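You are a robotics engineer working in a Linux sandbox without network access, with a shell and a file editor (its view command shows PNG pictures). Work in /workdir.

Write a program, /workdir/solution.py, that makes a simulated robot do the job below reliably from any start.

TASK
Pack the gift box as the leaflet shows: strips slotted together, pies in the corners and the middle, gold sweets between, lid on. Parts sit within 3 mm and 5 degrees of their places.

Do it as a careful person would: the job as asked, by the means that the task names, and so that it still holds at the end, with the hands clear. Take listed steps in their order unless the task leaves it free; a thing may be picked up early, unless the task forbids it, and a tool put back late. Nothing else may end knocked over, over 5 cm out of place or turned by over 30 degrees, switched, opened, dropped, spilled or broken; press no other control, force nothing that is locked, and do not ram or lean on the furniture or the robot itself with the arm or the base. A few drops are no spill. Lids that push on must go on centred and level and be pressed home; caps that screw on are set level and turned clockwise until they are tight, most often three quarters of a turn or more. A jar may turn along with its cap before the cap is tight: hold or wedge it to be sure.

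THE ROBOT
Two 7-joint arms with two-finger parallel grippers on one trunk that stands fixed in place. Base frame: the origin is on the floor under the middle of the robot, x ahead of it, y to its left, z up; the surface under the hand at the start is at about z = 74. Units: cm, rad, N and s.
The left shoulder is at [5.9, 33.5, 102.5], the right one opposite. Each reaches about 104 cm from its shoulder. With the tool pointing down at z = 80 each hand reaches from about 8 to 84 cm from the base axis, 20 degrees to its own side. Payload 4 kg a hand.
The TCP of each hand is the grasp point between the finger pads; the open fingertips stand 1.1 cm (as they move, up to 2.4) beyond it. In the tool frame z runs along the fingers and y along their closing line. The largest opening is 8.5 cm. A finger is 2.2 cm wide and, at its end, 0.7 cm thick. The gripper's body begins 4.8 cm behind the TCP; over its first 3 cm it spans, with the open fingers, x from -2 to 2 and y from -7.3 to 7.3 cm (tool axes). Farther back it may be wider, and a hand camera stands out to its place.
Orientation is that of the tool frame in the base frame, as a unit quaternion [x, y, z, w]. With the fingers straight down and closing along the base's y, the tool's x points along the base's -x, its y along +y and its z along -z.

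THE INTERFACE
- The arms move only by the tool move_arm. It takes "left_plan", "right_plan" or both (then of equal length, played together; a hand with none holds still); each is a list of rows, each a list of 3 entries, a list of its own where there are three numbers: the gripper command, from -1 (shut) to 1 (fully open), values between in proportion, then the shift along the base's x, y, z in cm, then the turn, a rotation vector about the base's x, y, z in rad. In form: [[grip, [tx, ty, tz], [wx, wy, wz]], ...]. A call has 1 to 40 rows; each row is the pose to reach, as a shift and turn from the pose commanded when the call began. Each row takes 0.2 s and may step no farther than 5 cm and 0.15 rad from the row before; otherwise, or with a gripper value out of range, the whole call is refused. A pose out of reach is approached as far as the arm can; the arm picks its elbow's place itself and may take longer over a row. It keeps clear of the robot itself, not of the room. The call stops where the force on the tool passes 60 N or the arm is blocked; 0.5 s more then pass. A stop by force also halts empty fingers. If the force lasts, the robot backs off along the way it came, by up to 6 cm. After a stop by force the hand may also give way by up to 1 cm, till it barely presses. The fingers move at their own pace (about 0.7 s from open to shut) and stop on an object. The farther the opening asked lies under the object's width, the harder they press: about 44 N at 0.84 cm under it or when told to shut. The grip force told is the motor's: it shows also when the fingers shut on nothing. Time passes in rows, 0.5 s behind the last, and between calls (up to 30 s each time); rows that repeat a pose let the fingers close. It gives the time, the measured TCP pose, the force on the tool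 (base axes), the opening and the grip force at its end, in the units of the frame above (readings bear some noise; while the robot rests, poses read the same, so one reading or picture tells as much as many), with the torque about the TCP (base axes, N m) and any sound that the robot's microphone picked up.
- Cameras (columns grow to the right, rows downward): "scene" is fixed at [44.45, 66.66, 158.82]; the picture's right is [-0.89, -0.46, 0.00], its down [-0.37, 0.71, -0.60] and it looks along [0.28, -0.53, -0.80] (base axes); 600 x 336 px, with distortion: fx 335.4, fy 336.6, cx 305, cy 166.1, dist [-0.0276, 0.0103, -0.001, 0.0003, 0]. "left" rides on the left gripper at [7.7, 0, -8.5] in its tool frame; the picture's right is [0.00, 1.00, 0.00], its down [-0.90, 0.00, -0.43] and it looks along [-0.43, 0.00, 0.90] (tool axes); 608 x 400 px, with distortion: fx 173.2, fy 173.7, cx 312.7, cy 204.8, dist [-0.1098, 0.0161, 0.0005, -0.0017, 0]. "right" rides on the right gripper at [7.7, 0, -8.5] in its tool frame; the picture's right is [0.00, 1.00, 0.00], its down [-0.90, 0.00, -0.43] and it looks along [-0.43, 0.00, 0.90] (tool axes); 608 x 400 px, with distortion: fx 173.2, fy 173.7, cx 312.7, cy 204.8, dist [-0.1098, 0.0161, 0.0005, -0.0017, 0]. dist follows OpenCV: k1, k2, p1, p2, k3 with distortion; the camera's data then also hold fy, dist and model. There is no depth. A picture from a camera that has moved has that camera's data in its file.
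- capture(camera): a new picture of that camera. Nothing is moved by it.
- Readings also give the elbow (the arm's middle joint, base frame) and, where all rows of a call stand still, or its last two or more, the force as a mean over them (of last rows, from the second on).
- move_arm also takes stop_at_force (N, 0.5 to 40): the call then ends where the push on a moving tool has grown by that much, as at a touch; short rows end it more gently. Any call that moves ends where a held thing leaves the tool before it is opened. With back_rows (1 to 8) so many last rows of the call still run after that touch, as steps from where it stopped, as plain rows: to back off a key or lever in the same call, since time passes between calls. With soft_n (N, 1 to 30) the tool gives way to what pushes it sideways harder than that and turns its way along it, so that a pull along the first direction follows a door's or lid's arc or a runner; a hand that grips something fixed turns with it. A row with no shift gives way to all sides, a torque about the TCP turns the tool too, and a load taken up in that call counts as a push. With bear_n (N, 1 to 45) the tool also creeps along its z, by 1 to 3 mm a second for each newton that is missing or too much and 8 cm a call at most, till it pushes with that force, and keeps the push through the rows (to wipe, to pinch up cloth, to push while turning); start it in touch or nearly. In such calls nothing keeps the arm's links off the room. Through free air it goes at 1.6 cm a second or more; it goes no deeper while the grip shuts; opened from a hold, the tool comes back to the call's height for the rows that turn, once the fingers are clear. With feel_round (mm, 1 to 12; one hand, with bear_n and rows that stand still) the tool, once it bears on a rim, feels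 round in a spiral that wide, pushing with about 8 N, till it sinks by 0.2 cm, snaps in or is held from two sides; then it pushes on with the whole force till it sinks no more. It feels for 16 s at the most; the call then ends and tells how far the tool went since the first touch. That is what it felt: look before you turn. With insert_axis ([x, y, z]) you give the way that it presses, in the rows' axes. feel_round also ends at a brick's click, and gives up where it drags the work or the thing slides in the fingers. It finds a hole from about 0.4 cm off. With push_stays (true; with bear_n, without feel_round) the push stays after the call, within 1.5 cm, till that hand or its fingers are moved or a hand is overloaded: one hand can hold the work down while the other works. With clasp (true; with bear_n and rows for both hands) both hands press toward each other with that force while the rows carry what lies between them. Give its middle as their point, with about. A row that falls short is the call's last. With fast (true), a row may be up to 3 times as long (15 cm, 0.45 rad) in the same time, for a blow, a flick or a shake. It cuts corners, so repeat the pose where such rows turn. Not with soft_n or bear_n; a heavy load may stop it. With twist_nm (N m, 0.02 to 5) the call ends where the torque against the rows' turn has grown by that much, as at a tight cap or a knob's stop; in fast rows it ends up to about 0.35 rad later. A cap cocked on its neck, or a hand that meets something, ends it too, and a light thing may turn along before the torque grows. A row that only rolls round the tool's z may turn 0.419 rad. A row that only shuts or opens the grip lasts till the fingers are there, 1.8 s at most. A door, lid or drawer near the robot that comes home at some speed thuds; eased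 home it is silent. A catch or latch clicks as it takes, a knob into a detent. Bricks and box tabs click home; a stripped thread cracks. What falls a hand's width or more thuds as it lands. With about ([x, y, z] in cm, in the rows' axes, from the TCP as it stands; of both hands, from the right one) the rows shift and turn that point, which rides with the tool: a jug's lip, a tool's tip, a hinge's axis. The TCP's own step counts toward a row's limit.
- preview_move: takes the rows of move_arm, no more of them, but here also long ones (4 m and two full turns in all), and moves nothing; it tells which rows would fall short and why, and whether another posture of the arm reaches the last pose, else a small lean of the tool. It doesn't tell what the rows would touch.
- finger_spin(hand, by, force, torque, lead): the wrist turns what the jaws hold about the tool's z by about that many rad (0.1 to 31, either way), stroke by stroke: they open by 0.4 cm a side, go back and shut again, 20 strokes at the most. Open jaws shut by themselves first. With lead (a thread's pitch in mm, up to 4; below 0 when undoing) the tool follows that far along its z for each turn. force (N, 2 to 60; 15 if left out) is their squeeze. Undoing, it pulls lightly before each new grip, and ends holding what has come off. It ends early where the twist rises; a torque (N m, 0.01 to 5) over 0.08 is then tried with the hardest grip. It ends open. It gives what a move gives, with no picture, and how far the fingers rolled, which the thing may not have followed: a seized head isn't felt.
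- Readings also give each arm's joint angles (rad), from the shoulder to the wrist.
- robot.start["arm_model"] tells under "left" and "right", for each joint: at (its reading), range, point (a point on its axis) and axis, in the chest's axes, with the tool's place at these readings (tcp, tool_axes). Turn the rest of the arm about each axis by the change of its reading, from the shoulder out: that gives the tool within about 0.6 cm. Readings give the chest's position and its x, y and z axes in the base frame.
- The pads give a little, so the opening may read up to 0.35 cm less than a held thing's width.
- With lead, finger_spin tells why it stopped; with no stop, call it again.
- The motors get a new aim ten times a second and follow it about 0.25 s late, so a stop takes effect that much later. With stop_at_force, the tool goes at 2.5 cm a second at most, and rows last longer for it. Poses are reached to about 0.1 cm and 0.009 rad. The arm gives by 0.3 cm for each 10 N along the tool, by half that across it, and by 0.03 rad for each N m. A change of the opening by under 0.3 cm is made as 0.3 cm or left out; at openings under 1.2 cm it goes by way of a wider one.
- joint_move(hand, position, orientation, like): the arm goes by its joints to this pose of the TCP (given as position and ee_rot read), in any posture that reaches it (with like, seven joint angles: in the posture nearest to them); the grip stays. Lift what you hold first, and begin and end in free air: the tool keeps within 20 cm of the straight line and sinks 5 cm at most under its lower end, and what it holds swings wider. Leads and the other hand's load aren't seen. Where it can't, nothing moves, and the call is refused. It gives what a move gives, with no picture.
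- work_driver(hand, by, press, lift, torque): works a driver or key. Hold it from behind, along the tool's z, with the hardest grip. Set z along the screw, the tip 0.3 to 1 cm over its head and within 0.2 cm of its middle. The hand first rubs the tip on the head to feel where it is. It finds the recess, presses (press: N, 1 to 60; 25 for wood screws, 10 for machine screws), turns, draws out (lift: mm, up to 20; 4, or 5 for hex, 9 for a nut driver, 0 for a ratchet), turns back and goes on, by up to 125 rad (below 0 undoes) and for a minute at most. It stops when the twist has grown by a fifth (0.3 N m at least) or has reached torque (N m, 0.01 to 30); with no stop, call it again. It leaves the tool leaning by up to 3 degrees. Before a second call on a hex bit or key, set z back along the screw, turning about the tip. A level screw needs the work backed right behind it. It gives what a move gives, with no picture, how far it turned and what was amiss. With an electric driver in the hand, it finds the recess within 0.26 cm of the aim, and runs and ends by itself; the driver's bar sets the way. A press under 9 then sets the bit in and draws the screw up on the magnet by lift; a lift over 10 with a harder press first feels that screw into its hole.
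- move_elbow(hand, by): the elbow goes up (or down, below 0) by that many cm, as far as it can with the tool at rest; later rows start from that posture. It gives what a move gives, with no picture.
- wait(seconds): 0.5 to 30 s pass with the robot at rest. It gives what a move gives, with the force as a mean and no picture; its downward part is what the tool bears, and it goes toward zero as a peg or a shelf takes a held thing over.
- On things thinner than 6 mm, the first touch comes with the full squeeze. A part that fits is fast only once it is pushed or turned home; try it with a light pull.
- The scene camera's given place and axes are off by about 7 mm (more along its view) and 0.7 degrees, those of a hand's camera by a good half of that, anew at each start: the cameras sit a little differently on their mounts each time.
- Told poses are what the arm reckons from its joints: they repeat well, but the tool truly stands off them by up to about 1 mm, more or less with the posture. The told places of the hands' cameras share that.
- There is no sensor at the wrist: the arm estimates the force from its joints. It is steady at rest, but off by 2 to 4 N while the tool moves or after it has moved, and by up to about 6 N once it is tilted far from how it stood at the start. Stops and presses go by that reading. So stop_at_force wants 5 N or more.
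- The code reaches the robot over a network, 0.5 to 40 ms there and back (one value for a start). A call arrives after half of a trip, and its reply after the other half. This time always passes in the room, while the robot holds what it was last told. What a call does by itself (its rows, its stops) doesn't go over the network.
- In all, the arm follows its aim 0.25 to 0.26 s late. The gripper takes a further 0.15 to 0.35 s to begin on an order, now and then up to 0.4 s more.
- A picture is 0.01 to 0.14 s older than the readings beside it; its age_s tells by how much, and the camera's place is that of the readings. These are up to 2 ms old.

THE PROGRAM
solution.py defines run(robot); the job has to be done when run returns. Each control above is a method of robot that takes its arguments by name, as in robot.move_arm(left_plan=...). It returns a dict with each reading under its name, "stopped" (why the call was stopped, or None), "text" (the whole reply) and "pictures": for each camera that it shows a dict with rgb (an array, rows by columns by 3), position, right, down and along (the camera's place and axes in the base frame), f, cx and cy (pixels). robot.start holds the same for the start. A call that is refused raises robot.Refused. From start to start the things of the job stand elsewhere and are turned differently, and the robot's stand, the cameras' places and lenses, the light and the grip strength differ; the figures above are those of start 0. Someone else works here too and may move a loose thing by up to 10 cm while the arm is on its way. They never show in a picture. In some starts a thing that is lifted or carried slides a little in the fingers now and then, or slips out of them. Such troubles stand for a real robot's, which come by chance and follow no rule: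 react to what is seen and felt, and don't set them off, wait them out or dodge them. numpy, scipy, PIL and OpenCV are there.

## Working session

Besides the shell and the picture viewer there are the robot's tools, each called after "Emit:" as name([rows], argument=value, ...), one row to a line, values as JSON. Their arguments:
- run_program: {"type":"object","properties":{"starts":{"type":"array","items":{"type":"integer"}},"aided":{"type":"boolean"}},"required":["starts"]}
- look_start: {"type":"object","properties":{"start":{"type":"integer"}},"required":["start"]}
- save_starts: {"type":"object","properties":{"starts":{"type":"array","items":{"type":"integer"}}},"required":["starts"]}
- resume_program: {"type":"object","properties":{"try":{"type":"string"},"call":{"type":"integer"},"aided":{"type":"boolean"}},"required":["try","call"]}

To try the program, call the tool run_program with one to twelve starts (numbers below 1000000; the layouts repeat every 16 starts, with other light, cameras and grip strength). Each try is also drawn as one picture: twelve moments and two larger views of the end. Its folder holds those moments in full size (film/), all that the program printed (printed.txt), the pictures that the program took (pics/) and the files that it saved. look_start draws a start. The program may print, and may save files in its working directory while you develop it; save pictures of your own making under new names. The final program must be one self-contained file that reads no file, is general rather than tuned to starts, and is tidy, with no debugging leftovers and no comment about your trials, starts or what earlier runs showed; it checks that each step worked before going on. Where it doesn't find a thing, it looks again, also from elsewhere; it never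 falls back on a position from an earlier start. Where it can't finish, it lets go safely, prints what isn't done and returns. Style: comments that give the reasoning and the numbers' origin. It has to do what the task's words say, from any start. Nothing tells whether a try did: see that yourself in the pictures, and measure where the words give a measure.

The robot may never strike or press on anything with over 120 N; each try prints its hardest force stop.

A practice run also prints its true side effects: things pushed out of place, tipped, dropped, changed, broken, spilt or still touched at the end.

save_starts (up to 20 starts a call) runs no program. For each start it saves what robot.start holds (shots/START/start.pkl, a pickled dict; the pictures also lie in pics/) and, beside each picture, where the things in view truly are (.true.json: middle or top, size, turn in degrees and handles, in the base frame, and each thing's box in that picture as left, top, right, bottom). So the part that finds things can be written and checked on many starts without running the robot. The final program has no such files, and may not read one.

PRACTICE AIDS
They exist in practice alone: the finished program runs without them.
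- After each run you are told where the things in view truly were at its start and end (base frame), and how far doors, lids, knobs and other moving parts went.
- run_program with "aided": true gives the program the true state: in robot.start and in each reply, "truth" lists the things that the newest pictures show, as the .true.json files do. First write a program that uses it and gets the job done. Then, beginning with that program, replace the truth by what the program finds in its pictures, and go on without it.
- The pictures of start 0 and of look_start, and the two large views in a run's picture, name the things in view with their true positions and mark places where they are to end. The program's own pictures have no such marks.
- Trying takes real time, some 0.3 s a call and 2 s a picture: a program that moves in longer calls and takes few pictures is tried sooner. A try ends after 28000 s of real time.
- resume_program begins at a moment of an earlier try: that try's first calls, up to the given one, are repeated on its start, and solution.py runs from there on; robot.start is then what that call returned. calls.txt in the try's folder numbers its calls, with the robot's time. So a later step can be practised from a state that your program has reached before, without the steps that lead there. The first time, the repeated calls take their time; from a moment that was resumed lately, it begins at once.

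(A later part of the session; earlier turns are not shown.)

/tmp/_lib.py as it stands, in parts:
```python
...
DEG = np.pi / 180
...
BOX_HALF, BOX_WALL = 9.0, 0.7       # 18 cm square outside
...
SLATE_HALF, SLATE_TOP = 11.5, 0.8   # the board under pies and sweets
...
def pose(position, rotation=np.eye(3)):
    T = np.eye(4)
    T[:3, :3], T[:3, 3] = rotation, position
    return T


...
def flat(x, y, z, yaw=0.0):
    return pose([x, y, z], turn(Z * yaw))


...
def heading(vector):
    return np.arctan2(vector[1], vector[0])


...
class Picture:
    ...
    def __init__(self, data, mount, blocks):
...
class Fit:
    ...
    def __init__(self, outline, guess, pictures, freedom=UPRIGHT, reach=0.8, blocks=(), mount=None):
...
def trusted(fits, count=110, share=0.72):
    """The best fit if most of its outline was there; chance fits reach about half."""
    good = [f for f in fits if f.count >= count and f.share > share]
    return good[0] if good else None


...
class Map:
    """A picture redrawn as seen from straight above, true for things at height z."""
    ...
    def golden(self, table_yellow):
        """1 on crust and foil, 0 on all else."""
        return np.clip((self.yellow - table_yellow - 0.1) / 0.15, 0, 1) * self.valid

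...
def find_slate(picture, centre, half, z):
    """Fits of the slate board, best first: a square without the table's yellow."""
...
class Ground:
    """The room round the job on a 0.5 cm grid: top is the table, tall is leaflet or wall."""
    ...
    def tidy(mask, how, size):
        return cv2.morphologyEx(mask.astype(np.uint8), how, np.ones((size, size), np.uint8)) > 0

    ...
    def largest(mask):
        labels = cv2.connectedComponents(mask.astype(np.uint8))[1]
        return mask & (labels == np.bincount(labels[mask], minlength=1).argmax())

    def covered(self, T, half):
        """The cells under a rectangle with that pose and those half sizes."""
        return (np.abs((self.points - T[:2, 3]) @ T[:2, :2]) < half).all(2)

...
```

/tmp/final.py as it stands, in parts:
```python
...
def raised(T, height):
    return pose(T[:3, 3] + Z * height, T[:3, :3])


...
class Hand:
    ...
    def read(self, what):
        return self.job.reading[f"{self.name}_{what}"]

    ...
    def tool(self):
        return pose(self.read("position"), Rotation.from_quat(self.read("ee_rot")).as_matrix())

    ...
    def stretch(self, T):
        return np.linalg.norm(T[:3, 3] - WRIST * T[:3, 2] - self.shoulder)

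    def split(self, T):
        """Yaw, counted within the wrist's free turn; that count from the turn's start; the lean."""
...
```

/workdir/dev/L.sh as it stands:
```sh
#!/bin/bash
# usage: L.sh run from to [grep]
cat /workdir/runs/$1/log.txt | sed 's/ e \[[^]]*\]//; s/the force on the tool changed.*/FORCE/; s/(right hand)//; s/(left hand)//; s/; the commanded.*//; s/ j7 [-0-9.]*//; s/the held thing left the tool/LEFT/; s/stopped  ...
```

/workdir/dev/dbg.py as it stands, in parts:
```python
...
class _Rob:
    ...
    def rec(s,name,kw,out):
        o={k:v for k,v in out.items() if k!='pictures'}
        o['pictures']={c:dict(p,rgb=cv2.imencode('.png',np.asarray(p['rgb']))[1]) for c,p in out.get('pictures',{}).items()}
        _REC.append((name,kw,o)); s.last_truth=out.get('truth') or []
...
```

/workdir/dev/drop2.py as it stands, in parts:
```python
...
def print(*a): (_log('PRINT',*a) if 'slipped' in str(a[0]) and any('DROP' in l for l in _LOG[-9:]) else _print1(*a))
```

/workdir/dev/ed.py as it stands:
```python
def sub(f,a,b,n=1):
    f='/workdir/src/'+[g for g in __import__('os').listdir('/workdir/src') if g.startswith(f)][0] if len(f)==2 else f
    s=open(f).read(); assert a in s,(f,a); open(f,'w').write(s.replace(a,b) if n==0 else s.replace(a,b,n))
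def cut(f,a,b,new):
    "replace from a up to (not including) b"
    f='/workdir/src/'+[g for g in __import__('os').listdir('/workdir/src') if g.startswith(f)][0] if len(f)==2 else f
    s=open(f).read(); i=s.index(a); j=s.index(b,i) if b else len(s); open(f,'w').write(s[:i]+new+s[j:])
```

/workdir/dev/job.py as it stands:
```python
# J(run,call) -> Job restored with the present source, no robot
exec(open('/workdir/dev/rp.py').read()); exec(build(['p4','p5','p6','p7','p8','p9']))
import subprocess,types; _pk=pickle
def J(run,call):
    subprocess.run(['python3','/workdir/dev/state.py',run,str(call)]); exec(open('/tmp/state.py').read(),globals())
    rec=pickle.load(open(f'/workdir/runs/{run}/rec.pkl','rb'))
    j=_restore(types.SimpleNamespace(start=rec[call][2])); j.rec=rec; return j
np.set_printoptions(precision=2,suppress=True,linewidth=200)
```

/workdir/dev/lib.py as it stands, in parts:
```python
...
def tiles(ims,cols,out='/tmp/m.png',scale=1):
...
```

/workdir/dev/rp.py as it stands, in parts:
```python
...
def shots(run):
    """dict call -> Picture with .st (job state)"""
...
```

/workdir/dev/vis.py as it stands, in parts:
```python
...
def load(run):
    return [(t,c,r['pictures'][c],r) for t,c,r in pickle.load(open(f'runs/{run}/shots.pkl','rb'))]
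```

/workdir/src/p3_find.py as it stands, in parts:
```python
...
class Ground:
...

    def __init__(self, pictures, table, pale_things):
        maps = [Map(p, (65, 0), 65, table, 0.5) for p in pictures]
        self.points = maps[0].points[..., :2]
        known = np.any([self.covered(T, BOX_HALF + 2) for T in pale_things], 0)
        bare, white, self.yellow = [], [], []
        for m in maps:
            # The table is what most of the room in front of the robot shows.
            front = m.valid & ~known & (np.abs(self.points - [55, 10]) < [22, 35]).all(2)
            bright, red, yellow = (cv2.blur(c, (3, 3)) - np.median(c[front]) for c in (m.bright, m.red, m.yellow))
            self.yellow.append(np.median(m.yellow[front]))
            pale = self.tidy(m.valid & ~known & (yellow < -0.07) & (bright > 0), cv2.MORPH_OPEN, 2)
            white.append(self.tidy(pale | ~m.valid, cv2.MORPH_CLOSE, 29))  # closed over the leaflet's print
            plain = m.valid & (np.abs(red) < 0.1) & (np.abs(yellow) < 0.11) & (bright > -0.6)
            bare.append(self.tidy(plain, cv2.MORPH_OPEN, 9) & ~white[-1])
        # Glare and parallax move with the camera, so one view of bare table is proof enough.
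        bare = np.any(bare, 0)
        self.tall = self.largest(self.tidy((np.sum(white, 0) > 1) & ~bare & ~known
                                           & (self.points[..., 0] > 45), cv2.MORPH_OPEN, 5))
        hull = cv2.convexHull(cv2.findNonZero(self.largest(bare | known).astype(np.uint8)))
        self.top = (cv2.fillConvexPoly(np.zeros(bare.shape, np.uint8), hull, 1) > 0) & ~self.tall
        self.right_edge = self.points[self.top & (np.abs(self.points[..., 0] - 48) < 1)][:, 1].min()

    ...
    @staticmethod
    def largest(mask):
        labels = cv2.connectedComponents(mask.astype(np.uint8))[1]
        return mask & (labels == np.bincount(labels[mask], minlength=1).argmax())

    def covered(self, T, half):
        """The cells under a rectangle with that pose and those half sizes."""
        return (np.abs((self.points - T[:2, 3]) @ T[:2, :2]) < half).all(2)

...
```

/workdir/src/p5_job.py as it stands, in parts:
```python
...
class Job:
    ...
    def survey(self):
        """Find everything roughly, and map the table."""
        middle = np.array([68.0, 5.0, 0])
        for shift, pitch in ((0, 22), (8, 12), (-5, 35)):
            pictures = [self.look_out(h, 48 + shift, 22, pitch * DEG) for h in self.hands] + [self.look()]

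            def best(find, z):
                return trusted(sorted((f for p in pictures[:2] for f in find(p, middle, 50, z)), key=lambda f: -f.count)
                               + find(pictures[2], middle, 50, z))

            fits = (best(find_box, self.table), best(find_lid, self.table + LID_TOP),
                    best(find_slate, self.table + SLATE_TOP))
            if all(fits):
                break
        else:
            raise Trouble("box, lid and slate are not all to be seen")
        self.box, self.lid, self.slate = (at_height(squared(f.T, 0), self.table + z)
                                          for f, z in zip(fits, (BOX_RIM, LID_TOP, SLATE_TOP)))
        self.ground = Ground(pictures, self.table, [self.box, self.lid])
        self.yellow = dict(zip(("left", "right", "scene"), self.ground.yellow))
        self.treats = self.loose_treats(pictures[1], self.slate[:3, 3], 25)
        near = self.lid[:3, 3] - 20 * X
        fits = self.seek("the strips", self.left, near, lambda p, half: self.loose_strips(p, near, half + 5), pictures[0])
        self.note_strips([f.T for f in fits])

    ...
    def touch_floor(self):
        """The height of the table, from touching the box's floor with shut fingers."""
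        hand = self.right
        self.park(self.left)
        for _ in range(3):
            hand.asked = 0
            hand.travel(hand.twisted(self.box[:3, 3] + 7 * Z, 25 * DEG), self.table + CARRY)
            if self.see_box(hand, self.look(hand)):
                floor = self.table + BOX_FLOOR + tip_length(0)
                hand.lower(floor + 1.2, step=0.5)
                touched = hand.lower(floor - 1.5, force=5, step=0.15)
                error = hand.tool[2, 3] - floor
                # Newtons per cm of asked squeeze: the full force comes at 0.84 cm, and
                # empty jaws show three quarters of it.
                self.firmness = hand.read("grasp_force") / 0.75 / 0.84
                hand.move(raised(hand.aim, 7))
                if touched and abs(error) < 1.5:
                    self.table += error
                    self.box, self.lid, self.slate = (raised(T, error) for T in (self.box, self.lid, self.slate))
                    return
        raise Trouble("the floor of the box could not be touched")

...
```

```bash
cd /workdir && W=150 dev/L.sh 036_start70 536 541; W=150 dev/L.sh 036_start70 592 600;  W=150 dev/L.sh 036_start71 425 429; python3 - <<'E'
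exec(open('/workdir/dev/job.py').read())
for run,ks in (('036_start67',(207,213,219,245,253,283,311)),('036_start70',(540,596))):
    j=J(run,200); h=j.right; print(j.slate[:3,3],np.degrees(heading(j.slate[:3,0])),j.table,j.box[:3,3])
    for k in ks:
        j.reading=j.rec[k][2]; print(k,h.tool[:3,3],np.degrees(h.split(h.tool)[:2]).round(),np.degrees(h.split(h.tool)[2]).round(),round(h.stretch(h.tool),1))
E
W=125 dev/L.sh 036_start67 203 258 | grep -v 'w8.50' | sed 's/ F \[[^]]*\]//' | head -60
```

```text
   #536 t731 r 5 [-1.92,-3.51,-5.99] -> [54.33,-3.74,81.95] w4.90/4.92 g0.1 F [-1.9,-0.5,1.7] 
   #537 t732 r 2 [-0.,0.02,-2.48] -> [54.33,-3.67,79.5] w4.90/4.92 g0.0 F [-2.2,-0.6,1.7] 
  FIT pick_treat sweet n54 s0.90 [54.31,-3.71,73.97] step [-0.04,0.02,,0.,0.19] E [-0.01,0.01,0.03] tilt 0 
   #539 t732 r 1 [-0.02,-0.04,-0.4] -> [54.31,-3.76,79.05] w4.90/4.92 g0.0 F [-1.6,-0.8,1.3] 
   #540 t735 r 7 [-0.,-0.,-2.59] -> [54.31,-3.69,76.88] w4.90/4.92 g0.2 F [-2.1,0.,1.4] @ 7 : FORCE
   #541 t736 r 1 [-0.,-0.,-0.39] -> [54.39,-3.68,76.89] w4.90/4.92 g0.1 F [-1.8,0.1,1.5] @ 1 : FORCE
PRINT a sweet: the fingers met something beside the sweet
   #592 t801 r 2 [0.01,0.02,-2.47] -> [54.31,-3.66,79.49] w4.90/4.92 g0.1 F [-2.1,-1.1,0.8] 
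  FIT pick_treat sweet n54 s0.90 [54.33,-3.7,73.97] step [-0.03,-0.,,0.,0.16] E [-0.03,-0.,0.03] tilt 0 
   #594 t802 r 1 [0.01,-0.03,-0.4] -> [54.31,-3.66,79.08] w4.90/4.92 g0.0 F [-1.7,0.8,0.4] 
   #595 t804 r 7 [-0.,-0.,-2.6] -> [54.35,-3.67,76.91] w4.90/4.92 g0.0 F [-2.3,-0.1,2.1] @ 7 : FORCE
   #596 t805 r 2 [-0.,-0.,-0.42] -> [54.44,-3.64,76.83] w4.90/4.96 g1.1 F [-1.7,-0.5,6.6] 
   #597 t806 r 1 [0.,0.,0.] -> [54.52,-3.6,77.08] w3.29/3.44 g4.8 F [-1.7,0.9,10.8] 
>> place_treat #600
   #425 t587 r 2 [-0.,-0.01,-2.48] -> [71.67,-9.99,79.43] w4.90/4.93 g0.1 F [0.5,0.4,-0.2] 
  FIT pick_treat sweet n49 s0.82 [71.71,-9.91,73.95] step [-0.01,-0.06,,0.,0.14] E [-0.01,-0.09,0.05] tilt 0 
   #427 t588 r 1 [0.02,0.06,-0.39] -> [71.69,-9.9,79.08] w4.90/4.93 g0.0 F [1.,-0.3,0.] 
   #428 t590 r 7 [-0.,-0.,-2.6] -> [71.71,-9.84,76.89] w4.90/4.97 g0.2 F [0.8,-0.8,0.2] @ 7 : FORCE
   #429 t591 r 2 [-0.,-0.,-0.42] -> [71.69,-9.85,76.89] w4.90/4.93 g1.0 F [0.7,-0.5,-0.2] @ 2 : FORCE
PRINT a sweet: the fingers met something beside the sweet
[ 65.78 -22.27  74.78] -5.712143810257452 73.98056900911875 [55.77  3.32 78.18]
207 [ 67.06 -14.8   78.23] [267. 240.] [  0. -24.   0.] 69.3
213 [ 66.03 -12.47  82.6 ] [243. 217.] [  0. -24.   0.] 73.8
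219 [ 64.91 -10.74  82.14] [223. 198.] [  2. -21.   0.] 73.8
245 [ 58.   -21.92  82.23] [23. 13.] [ -0. -21.   0.] 43.3
  FIT pick_treat pie n54 s0.90 [67.07,-15.13,74.78] step [0.04,-0.03,,0.,0.23] E [0.03,0.03,0.07] tilt 0 
   #204 t299 r 1 [-0.03,-0.04,-0.41] -> [67.1,-14.74,80.79] w4.90/4.88 g0.0 
   #205 t301 r 7 [-0.,-0.,-2.6] -> [67.07,-14.81,78.19] w4.90/4.88 g0.1 
   #206 t302 r 1 [0.,0.,0.] -> [67.06,-14.81,78.21] w3.88/3.93 g0.4 
   #207 t303 r 1 [0.,0.,0.] -> [67.06,-14.8,78.23] w3.68/3.67 g1.7 
>> place_treat #210
   #211 t307 r 3 [0.,0.,4.44] -> [67.1,-14.79,82.63] w3.68/3.67 g1.4 
   #212 t308 r 14 [-3.63,8.43,0.] -> [66.07,-12.5,82.59] w4.47/3.67 g0.9 
   #214 t311 r 1 [0.,0.,0.] -> [66.03,-12.47,82.59] w3.68/3.67 g0.8 
   #215 capture scene
PRINT DROP pie 9 ('[65.9,-12.7,80.5]', 0)
   #217 t315 r 15 [-4.3,10.09,0.04] -> [65.65,-12.22,82.57] w3.68/3.67 g0.9 
   #218 t319 r 15 [-3.88,9.81,0.06] -> [65.25,-11.49,82.31] w3.68/3.67 g0.8 
   #219 t323 r 14 [-3.48,9.08,0.32] -> [64.91,-10.74,82.14] w3.68/3.67 g1.1 
PRINT a pie: the right arm was stopped: it fell short
   #220 t324 r 2 [-0.9,-0.42,1.34] -> [64.08,-11.21,83.57] w3.68/3.67 g1.7 
>> place_treat #220
   #221 t326 r 13 [-2.25,8.76,-0.87] -> [63.62,-10.05,83.34] w3.68/3.67 g1.6 
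   #222 t327 r 12 [-1.85,7.64,-0.71] -> [63.24,-9.33,83.29] w3.68/3.67 g1.4 
   #223 t331 r 11 [-1.47,6.92,-0.66] -> [61.72,-2.39,82.63] w3.68/3.67 g1.1 
  INHAND little pie [0.6,0.,2.06] tilt 0 turn -4.0
   #225 t332 r 1 [-0.06,0.04,0.] -> [61.75,-2.4,82.67] w3.68/3.67 g0.9 
   #226 t333 r 5 [-0.,-0.,-1.99] -> [61.67,-2.39,80.68] w3.68/3.67 g1.1 
   #227 t334 r 1 [-0.01,0.01,-0.5] -> [61.64,-2.37,80.07] w3.68/3.67 g1.4 
   #228 t335 r 1 [0.,0.,0.] -> [61.63,-2.36,80.19] w4.05/4.05 g0.0 
   #229 t336 r 4 [0.,0.,4.] -> [61.69,-2.38,84.18] w4.05/4.05 g0.1 
>> centre_treat #229
  FIT treat_in pie n60 s1.00 [61.49,-2.2,74.48] step [-0.11,0.1,,0.,-0.02] E [-0.09,0.,0.07] tilt 0 
>> pick_treat #231
   #235 t346 r 7 [-4.19,-3.23,-6.] -> [57.93,-22.07,82.01] w4.90/4.88 g0.1 
   #236 t347 r 2 [0.01,0.01,-1.21] -> [57.97,-22.09,80.74] w4.90/4.88 g0.1 
  FIT pick_treat pie n55 s0.92 [59.26,-21.45,74.78] step [0.04,0.06,,0.,0.32] E [-0.06,-0.05,0.07] tilt 0 
   #238 t348 r 1 [0.02,0.08,-0.39] -> [57.95,-21.99,80.32] w4.90/4.88 g0.1 
   #239 t350 r 7 [-0.,-0.,-2.59] -> [58.,-21.89,77.75] w4.90/4.88 g0.1 
   #240 t351 r 1 [0.,0.,0.] -> [57.99,-21.89,77.75] w3.88/3.88 g0.3 
   #241 t353 r 1 [0.,0.,0.] -> [57.99,-21.94,77.81] w3.68/3.72 g0.0 @ 1 : LEFT
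>> place_treat #244
   #245 t357 r 3 [0.,0.,4.4] -> [58.,-21.92,82.23] w3.68/3.72 g0.3 
   #246 t361 r 16 [-6.92,29.72,-0.] -> [51.05,7.78,82.25] w3.68/3.72 g0.6 
  INHAND little pie [-0.71,0.07,2.04] tilt 0 turn 92.0
   #248 t362 r 1 [-0.06,0.11,-0.01] -> [50.97,7.9,82.23] w3.68/3.72 g0.1 
  INHAND little pie [-0.65,0.01,2.] tilt 0 turn 92.0
  INHAND little pie [-0.68,0.01,1.98] tilt 0 turn 92.0
  FIT still_holds pie n16 s0.35 [49.73,8.97,79.2] step [0.31,0.06,0.02,,-0.07] E [0.27,-0.17,0.05] tilt 0 
PRINT a pie: it has slipped out of the fingers
   #254 t366 r 1 [0.,0.,0.] -> [50.98,7.88,82.21] w4.12/4.11 g0.1 
   #255 t367 r 2 [0.,0.,1.27] -> [51.,7.89,83.47] w4.12/4.11 g0.1 
>> mend_treats #255
>> take_stock #255
  FIT treat_in pie n59 s0.98 [61.27,9.02,74.48] step [-0.02,-0.07,,0.,-0.03] E [-0.07,-0.12,0.07] tilt 0 
  FIT treat_in pie n59 s0.98 [61.45,-2.1,74.48] step [-0.09,0.09,,0.,-0.12] E [-0.05,-0.1,0.07] tilt 0 Traceback (most recent call last):
  File "<stdin>", line 5, in <module>
  File "<string>", line 59, in tool
  File "<string>", line 55, in read
KeyError: 'right_position'
```

```bash
cd /workdir && python3 - <<'E'
exec(open('/workdir/dev/rp.py').read())
ims=[]
for run,ks,nm in (('036_start69',range(226,240),'pie'),('036_start72',range(452,464),'sweet')):
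    rec=pickle.load(open(f'/workdir/runs/{run}/rec.pkl','rb'))
    for k in ks:
        n,kw,o=rec[k]
        if n=='capture':
            ts=[(t['centre'],t['tilt']) for t in o['truth'] if nm in t['name'] and t['centre'][2]<75]; print(k,kw,ts)
            if kw['camera']=='right' and len(ims)<(1 if nm=='pie' else 2): ims.append(cv2.imdecode(o['pictures']['right']['rgb'],1)[::-1,::-1])
        else: print(k,n,o['time'],o['right_position'],o['right_grip_width'],o['right_grasp_force'],[l for l in o['text'].split('\n') if 'sound' in l or 'heard' in l or 'micro' in l])
    print([(k,t['centre']) for k,(n,kw,o) in enumerate(rec) for t in o.get('truth') or [] if nm in t['name'] and t['centre'][2]<74][::4])
tiles(ims,2)
E
diff <(sed -n '/def pick_treat/,/def place_treat/p' dev/final_030.py) <(sed -n '/def pick_treat/,/def pinch/p' src/p7_treats.py) | head -30
```

```text
226 wait 334.6 [57.64, -30.28, 77.89] 3.7 0.9 []
227 wait 335.6 [57.64, -30.28, 77.89] 3.7 1.0 []
228 wait 336.7 [57.64, -30.28, 77.89] 3.7 1.0 []
229 move_arm 337.8 [57.67, -30.33, 82.31] 3.7 0.9 []
230 move_arm 340.7 [54.51, -3.72, 82.28] 4.55 0.0 []
231 wait 342.3 [54.52, -3.73, 82.29] 4.55 0.0 []
232 move_arm 343.4 [54.52, -3.73, 82.29] 3.63 0.0 []
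233 {'camera': 'scene'} [([54.7, -8.1, 73.1], 180)]
234 {'camera': 'right'} [([55.0, -7.9, 73.1], 180)]
235 wait 344.5 [54.52, -3.73, 82.29] 3.63 0.0 []
236 wait 345.6 [54.52, -3.73, 82.29] 3.63 0.0 []
237 wait 346.6 [54.52, -3.73, 82.29] 3.63 0.0 []
238 {'camera': 'right'} [([59.3, -9.9, 72.3], 180)]
239 move_arm 347.9 [54.52, -3.73, 82.29] 4.03 0.1 []
[(231, [53.2, -8.7, 73.1]), (235, [55.8, -9.0, 73.1]), (239, [61.8, -8.2, 72.3]), (243, [59.2, -4.2, 72.3]), (247, [57.6, -1.3, 72.3]), (251, [55.0, -0.5, 72.3]), (255, [52.6, 2.6, 72.3]), (259, [46.6, 6.7, 72.3]), (263, [42.2, 8.3, 72.3]), (267, [37.6, 14.3, 72.3]), (271, [33.3, 14.5, 72.3]), (275, [29.4, 25.1, 73.1]), (279, [29.3, 22.5, 73.1]), (283, [29.2, 15.9, 73.1]), (287, [29.1, 9.7, 73.1]), (291, [28.9, -10.8, 73.1]), (295, [28.8, -12.4, 73.1]), (299, [28.7, -15.9, 73.1]), (303, [28.8, -10.1, 73.1]), (307, [29.1, 0.8, 73.1]), (311, [29.0, -0.5, 73.1]), (315, [29.0, -2.5, 73.1]), (319, [28.8, -23.4, 73.3]), (323, [28.6, -31.2, 73.1])]
452 wait 614.2 [62.96, -15.56, 77.25] 3.48 4.3 []
453 move_arm 615.3 [62.89, -15.52, 81.67] 3.48 4.0 []
454 move_arm 617.1 [57.79, -6.29, 81.62] 4.32 0.0 []
455 wait 618.6 [57.8, -6.3, 81.62] 4.32 0.0 []
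456 move_arm 619.7 [57.79, -6.3, 81.61] 3.32 0.1 []
457 {'camera': 'scene'} [([63.3, -6.8, 72.6], 180)]
458 {'camera': 'right'} [([63.3, -6.8, 72.6], 180)]
459 wait 620.8 [57.79, -6.3, 81.61] 3.32 0.1 []
460 wait 621.8 [57.79, -6.3, 81.61] 3.32 0.0 []
461 wait 622.8 [57.79, -6.3, 81.61] 3.32 0.1 []
462 {'camera': 'right'} [([63.3, -6.8, 72.6], 180)]
463 move_arm 624.0 [57.79, -6.3, 81.61] 3.72 0.0 []
[(455, [63.3, -6.8, 72.6]), (459, [63.3, -6.8, 72.6]), (463, [63.3, -6.8, 72.6]), (467, [63.3, -6.8, 72.6]), (471, [63.3, -6.8, 72.6]), (475, [63.3, -6.8, 72.6]), (479, [63.3, -6.8, 72.6]), (483, [63.3, -6.8, 72.6]), (487, [63.3, -6.8, 72.6]), (491, [63.3, -6.8, 72.6]), (495, [63.3, -6.8, 72.6]), (499, [63.3, -6.8, 72.6]), (503, [63.3, -6.8, 72.6]), (507, [63.3, -6.8, 72.6]), (511, [63.3, -6.8, 72.6]), (515, [63.3, -6.9, 72.6]), (519, [63.3, -6.9, 72.6]), (523, [63.3, -6.9, 72.6]), (527, [63.3, -6.9, 72.6]), (531, [63.3, -6.9, 72.6]), (535, [63.3, -6.9, 72.6]), (539, [63.3, -6.9, 72.6]), (543, [63.3, -6.9, 72.6]), (547, [63.3, -6.9, 72.6]), (551, [63.3, -6.9, 72.6]), (555, [63.3, -6.9, 72.6]), (559, [63.3, -6.9, 72.6]), (563, [63.3, -6.9, 72.6]), (567, [63.3, -6.9, 72.6]), (571, [63.3, -6.9, 72.6]), (575, [63.3, -6.9, 72.6]), (579, [63.3, -6.9, 72.6]), (583, [63.3, -6.9, 72.6]), (587, [63.3, -6.9, 72.6]), (591, [63.3, -6.9, 72.6]), (595, [63.3, -6.9, 72.6]), (599, [63.3, -6.9, 72.6])]
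21c21,22
<             return hand.awkwardness(raised(T, 3.5), wanted) + 3 * max(0, 3.0 - room) + 2 * abs(T[2, 0])
---
>             wall = within(treat, self.box, BOX_HALF + 6) and max(0, sunk(apply(T, skin), self.box_blocks(), 0.2))
>             return hand.awkwardness(raised(T, 3.5), wanted) + 3 * max(0, 3.0 - room) + 3 * wall + 2 * abs(T[2, 0])
23c24,25
<         options = []
---
>         hand.asked = 4.9
>         options, skin = [], hand_skin(hand.asked)
30d31
<         hand.asked = 4.9
33c34
<         if not trusted([fit], 20):
---
>         if not trusted([fit], 20, 0.58):
39c40
<         self.pinch(kind)
---
>         self.pinch(kind, width, (0, 0.05, 0.1))
43,60c44
<     def pinch(self, kind):
<         """Close on a treat with about the 7 N from which soft food keeps a dent. A pie is first
<         just touched; it then gives way and feels far less, and a newton holds it."""
<         hand = self.right
<         _, width, free = TREAT_GRIP[kind]
<         for more in (0, 0.05, 0.1):
<             for under in ((0.05, 0.25) if kind == "pie" else (max(7 / self.firmness, 0.17),)):
<                 hand.grip(width - under - more)
<             forces = []
```

View /tmp/m.png

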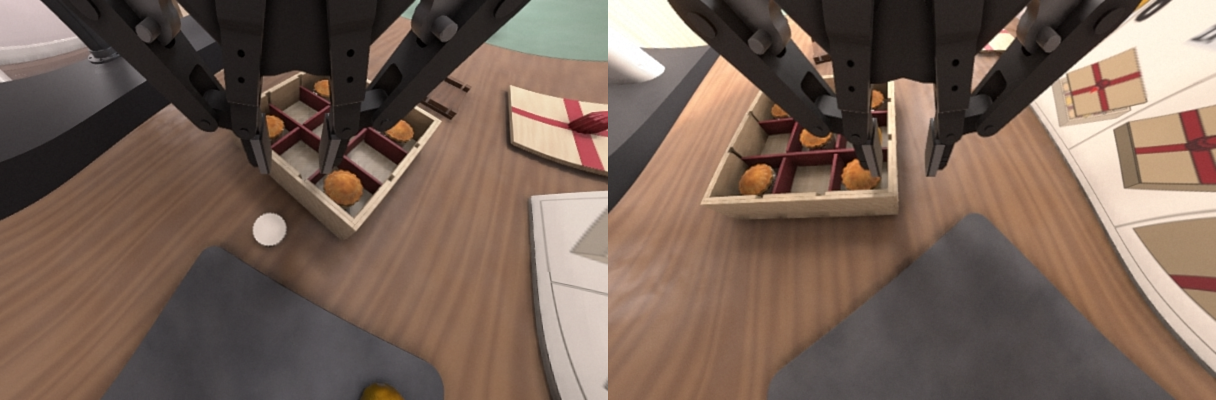

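```bash
cd /workdir && cat > dev/gr.py <<'E'
exec(open('/workdir/dev/job.py').read())
ims=[]
for run in sys.argv[1:]:
    run=run.split('/')[-1]; S=shots(run); ks=sorted(S); k=[k for k in ks if S[k].camera=='scene'][0]; i=ks.index(k); ps=[S[q] for q in ks[i-2:i+1]]; st=S[ks[i+1]].st
    slate=trusted(sorted((f for p in ps[:2] for f in find_slate(p,[68,5],50,74.8)),key=lambda f:-f.count)+find_slate(ps[2],[68,5],50,74.8)).T
    g=Ground(ps,74.,*([[st['box'],st['lid']]] if Ground.__init__.__code__.co_argcount==4 else [st['box'],st['lid'],slate]))
    im=Map(ps[1],(65,0),65,74,.5).rgb.copy(); im[g.tall]=im[g.tall]*.5+[120,0,0]; im[g.top]=im[g.top]*.7+[0,60,0]; im=np.ascontiguousarray(im[45:245][::-1,::-1].clip(0,255).astype(np.uint8))
    cv2.putText(im,run.split('start')[1]+' %.0f'%g.right_edge,(3,15),0,.5,(255,255,0)); ims.append(im)
tiles(ims,8,scale=.75)
E
python3 dev/gr.py runs/036* runs/030* runs/028*
```

```text
(no output)
```

View /tmp/m.png

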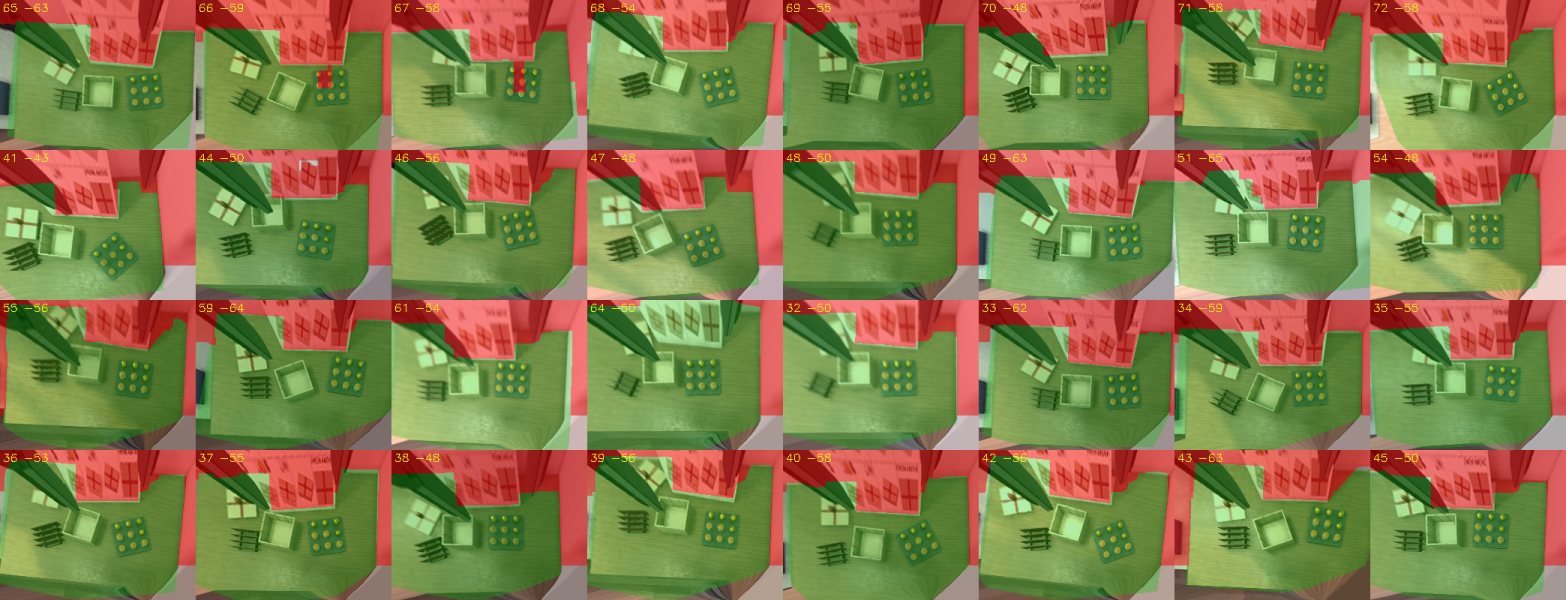

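```bash
cd /workdir && python3 - <<'E'
exec(open('dev/ed.py').read())
sub('p3','def __init__(self, pictures, table, pale_things):','def __init__(self, pictures, table, box, lid, slate):')
sub('p3','''        known = np.any([self.covered(T, BOX_HALF + 2) for T in pale_things], 0)
''','''        # Box, lid and the pies' cups are pale too, but not tall.
        known = self.covered(box, BOX_HALF + 2) | self.covered(lid, BOX_HALF + 2) | self.covered(slate, SLATE_HALF + 1)
''')
cut('p3','''        self.tall = self.largest(''','''        self.top = ''','''        self.tall = self.patches(self.tidy((np.sum(white, 0) > 1) & ~bare & ~known
                                           & (self.points[..., 0] > 45), cv2.MORPH_OPEN, 5), 0.2)
        hull = cv2.convexHull(cv2.findNonZero(self.patches(bare | known, 1).astype(np.uint8)))
''')
cut('p3','''    def largest(mask):''','''    def covered(''','''    def patches(mask, share):
        """Those patches of a mask that have at least that share of the largest one's area."""
        labels = cv2.connectedComponents(mask.astype(np.uint8))[1]
        areas = np.bincount(labels[mask], minlength=1)
        return mask & (areas[labels] >= share * areas.max())

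''')
sub('p5','[self.box, self.lid])','self.box, self.lid, self.slate)')
E
grep -n largest src/*.py; python3 dev/gr.py runs/036* runs/030* runs/028*
```

```text
src/p3_find.py:298:        """Those patches of a mask that have at least that share of the largest one's area."""
```

View /tmp/m.png

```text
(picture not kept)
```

```bash
cd /workdir && python3 - <<'E'
exec(open('/workdir/dev/job.py').read())
for run in sorted(glob.glob('runs/036*')+glob.glob('runs/030*')+glob.glob('runs/028*')):
    run=run.split('/')[-1]; S=shots(run); ks=sorted(S); k=[k for k in ks if S[k].camera=='scene'][0]; i=ks.index(k); ps=[S[q] for q in ks[i-2:i+1]]
    L=[t for p in S.values() for t in p.truth if 'leaflet' in t['name']]
    if not L: continue
    L=L[0]; T=flat(*L['centre'],L['yaw']*DEG); s=run[-2:]
    for p in ps:
        m=Map(p,(65,0),65,74,.5); P=m.points[...,:2]; front=m.valid&(np.abs(P-[55,10])<[22,35]).all(2)
        b,r,y=(cv2.blur(c,(3,3))-np.median(c[front]) for c in (m.bright,m.red,m.yellow))
        q=(P-T[:2,3])@T[:2,:2]; on=m.valid&(abs(q[...,0])<16)&(abs(q[...,1]-1)<5); on&=b>np.percentile(b[on],60)
        s+=' | b%.2f y%.2f tb%.2f'%(np.median(b[on]),np.median(y[on]),np.percentile(b[front],85))
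    print(s)
print(L)
E
```

```text
33 | b0.39 y-0.12 tb0.34 | b0.31 y-0.10 tb0.18 | b0.61 y-0.17 tb0.23
34 | b0.46 y-0.14 tb0.31 | b0.32 y-0.08 tb0.24 | b0.55 y-0.12 tb0.15
35 | b0.44 y-0.10 tb0.23 | b0.35 y-0.07 tb0.13 | b0.55 y-0.15 tb0.13
36 | b0.44 y-0.10 tb0.26 | b0.41 y-0.07 tb0.19 | b0.62 y-0.15 tb0.12
38 | b0.45 y-0.15 tb0.36 | b0.26 y-0.06 tb0.27 | b0.53 y-0.19 tb0.31
40 | b0.51 y-0.11 tb0.28 | b0.43 y-0.08 tb0.22 | b0.57 y-0.09 tb0.21
42 | b0.40 y-0.10 tb0.19 | b0.35 y-0.06 tb0.12 | b0.59 y-0.16 tb0.17
45 | b0.52 y-0.12 tb0.27 | b0.31 y-0.05 tb0.19 | b0.66 y-0.16 tb0.18
47 | b0.43 y-0.13 tb0.29 | b0.43 y-0.08 tb0.36 | b0.47 y-0.18 tb0.16
49 | b0.35 y-0.11 tb0.28 | b0.31 y-0.08 tb0.20 | b0.59 y-0.15 tb0.17
51 | b0.39 y-0.12 tb0.30 | b0.38 y-0.09 tb0.25 | b0.51 y-0.17 tb0.20
65 | b0.33 y-0.10 tb0.24 | b0.28 y-0.06 tb0.14 | b0.50 y-0.13 tb0.11
66 | b0.46 y-0.12 tb0.23 | b0.36 y-0.08 tb0.22 | b0.60 y-0.16 tb0.14
67 | b0.48 y-0.13 tb0.36 | b0.38 y-0.10 tb0.34 | b0.59 y-0.17 tb0.30
68 | b0.39 y-0.09 tb0.24 | b0.39 y-0.07 tb0.14 | b0.62 y-0.16 tb0.16
69 | b0.42 y-0.09 tb0.25 | b0.37 y-0.07 tb0.18 | b0.58 y-0.10 tb0.20
70 | b0.40 y-0.09 tb0.27 | b0.34 y-0.04 tb0.19 | b0.54 y-0.09 tb0.15
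71 | b0.40 y-0.19 tb0.13 | b0.29 y-0.13 tb0.16 | b0.49 y-0.19 tb0.11
72 | b0.34 y-0.09 tb0.41 | b0.24 y-0.04 tb0.32 | b0.63 y-0.18 tb0.36
{'name': 'packing leaflet', 'centre': [88.4, -5.1, 87.3], 'size': [42.0, 19.3, 26.5], 'yaw': -94.0, 'tilt': 0, 'foot_top_z': [74.0, 100.5]}
```

```bash
cd /workdir && python3 - <<'E'
exec(open('dev/ed.py').read())
sub('p3','''            pale = self.tidy(m.valid & ~known & (yellow < -0.07) & (bright > 0), cv2.MORPH_OPEN, 2)
''','''            # The leaflet is 0.25 to 0.65 brighter than the table and 0.04 to 0.19 less yellow.
            pale = (bright > 0) & (yellow < np.minimum(0.16 * bright - 0.07, -0.025))
            pale = self.tidy(pale & m.valid & ~known, cv2.MORPH_OPEN, 2)
''')
E
sed -i 's/tiles(ims,8,scale=.75)/tiles(ims,10,scale=.6)/' dev/gr.py; python3 dev/gr.py runs/036* runs/030* runs/028* runs/024*
```

```text
(no output)
```

View /tmp/m.png

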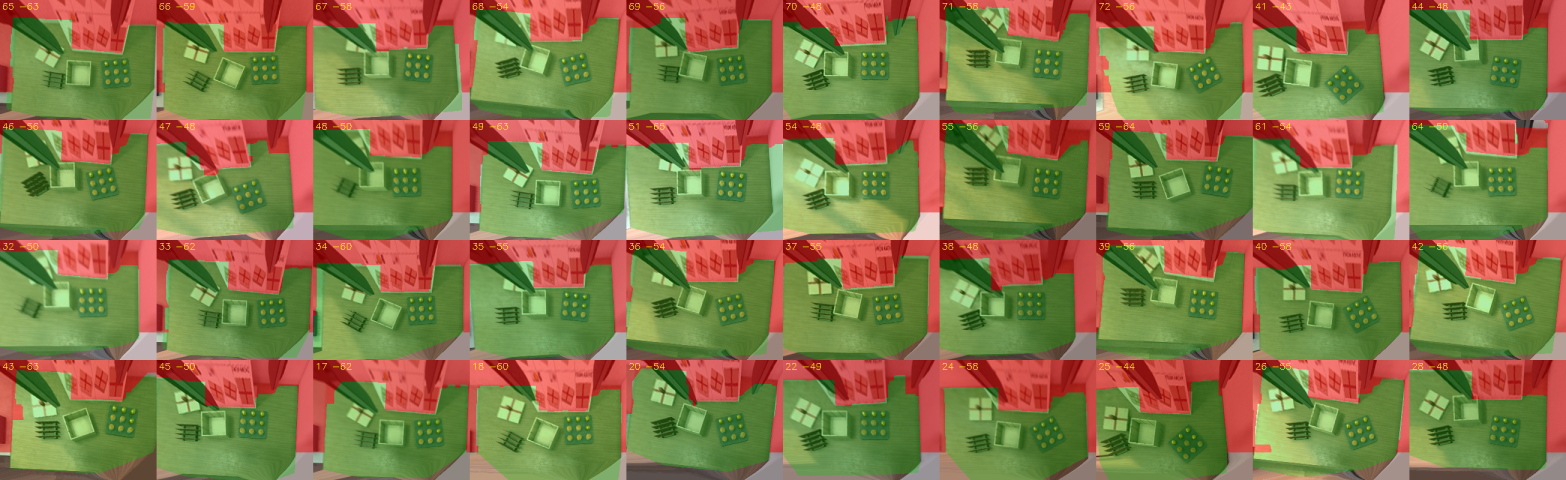

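```bash
cd /workdir && python3 - <<'E'
exec(open('dev/ed.py').read())
sub('p3','np.minimum(0.16 * bright - 0.07, -0.025)','np.minimum(0.12 * bright - 0.075, -0.03)')
sub('p3','(self.points[..., 0] > 45), cv2.MORPH_OPEN, 5), 0.2)','(self.points[..., 0] > 45), cv2.MORPH_OPEN, 17), 0.2)')
E
python3 dev/gr.py runs/036* runs/030* runs/028* runs/024*
```

```text
(no output)
```

View /tmp/m.png

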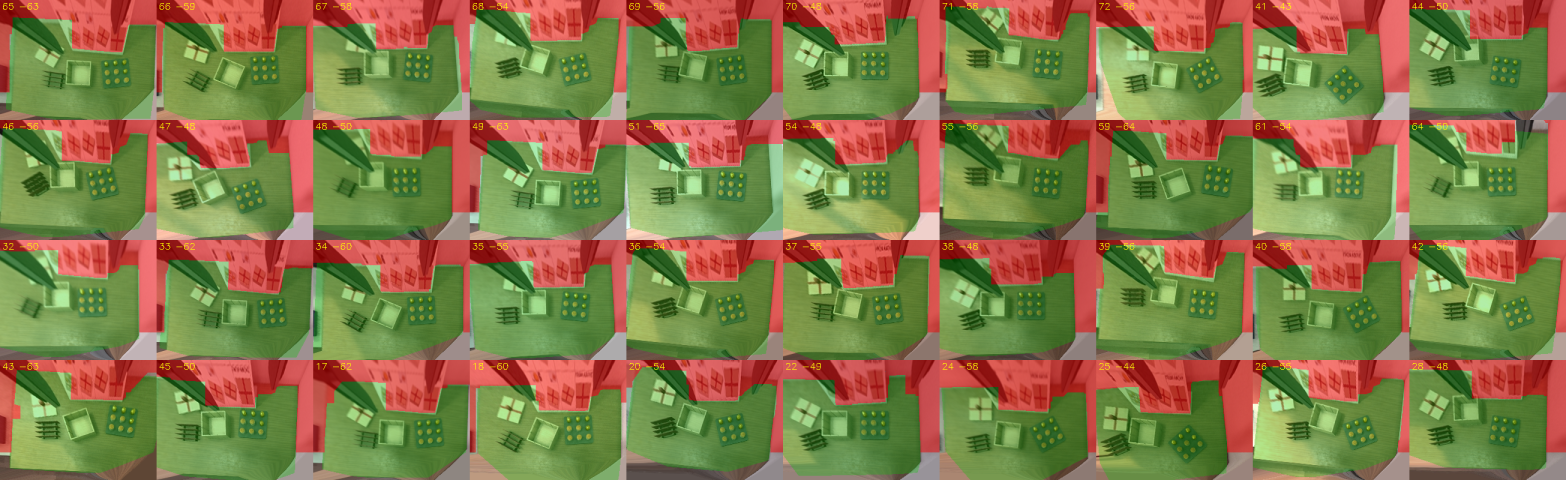

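```bash
cd /workdir && grep -n "def turned" -A6 src/p2_fit.py; python3 - <<'E'
exec(open('/workdir/dev/job.py').read())
def share(p,T,ty):
    m=Map(p,T[:3,3],1.6,T[2,3]+2.1,0.1); disc=m.valid&(np.linalg.norm(m.points-m.frame[:3,3],axis=2)<1.6)
    return m.golden(ty)[disc].mean() if disc.sum()>20 else -1, disc.sum()
pos,neg,slid,slid2=[],[],[],[]
for run in sorted(glob.glob('runs/036*')+glob.glob('runs/030*')+glob.glob('runs/028*')):
    run=run.split('/')[-1]; S=shots(run)
    for k,p in S.items():
        if p.camera!='right' or not p.st['yellow']: continue
        tool=p.st['tool']; ts=[t for t in p.truth if 'pie' in t['name']]
        if not ts: continue
        t=min(ts,key=lambda t:np.linalg.norm(t['centre']-tool[:3,3])); d=np.linalg.norm(t['centre']-tool[:3,3]); T=pose(t['centre']-1.35*Z); ty=p.st['yellow']['right']
        if d<3 and p.st['opening']<4: pos.append((*share(p,T,ty),run[-2:],k)); slid.append(share(p,raised(T,.5),ty)[0]); slid2.append(share(p,raised(T,1.5),ty)[0])
        elif d<6.5: neg.append((*share(p,raised(T,3),ty),run[-2:],k))
for n,a in(('pos',pos),('neg',neg)): print(n,len(a),np.percentile([x[0] for x in a],[0,2,10,50,90,98,100]),np.percentile([x[1] for x in a],[0,10,50,100]))
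print(np.percentile(slid,[0,2,10,50,90,98,100]),np.percentile(slid2,[0,2,10,50,90,98,100]))
print([(round(float(a),2),int(b),c,d) for a,b,c,d in sorted(pos)[:4]+sorted(neg)[-4:]])
E
```

```text
58:def turned(profile, count):
59-    """Points on a turned body with that profile of (radius, height), origin under it."""
60-    return np.array([r * along(a) + h * Z for r, h in profile for a in np.arange(count) * 2 * np.pi / count])
61-
62-
63-def round_outline(profile, colour):
64-    """Silhouette of a turned body."""
pos 141 [0.85 0.96 0.99 1.   1.   1.   1.  ] [793. 793. 793. 794.]
neg 143 [0.01 0.1  0.15 0.21 0.28 0.34 0.48] [395. 793. 793. 795.]
[0.61 0.66 0.83 0.89 0.97 0.97 0.99] [0.02 0.05 0.43 0.51 0.81 0.83 0.83]
[(0.85, 794, '54', 127), (0.91, 794, '69', 183), (0.91, 793, '69', 160), (0.97, 793, '35', 156), (0.33, 794, '68', 270), (0.37, 601, '70', 321), (0.47, 795, '67', 203), (0.48, 395, '55', 119)]
```

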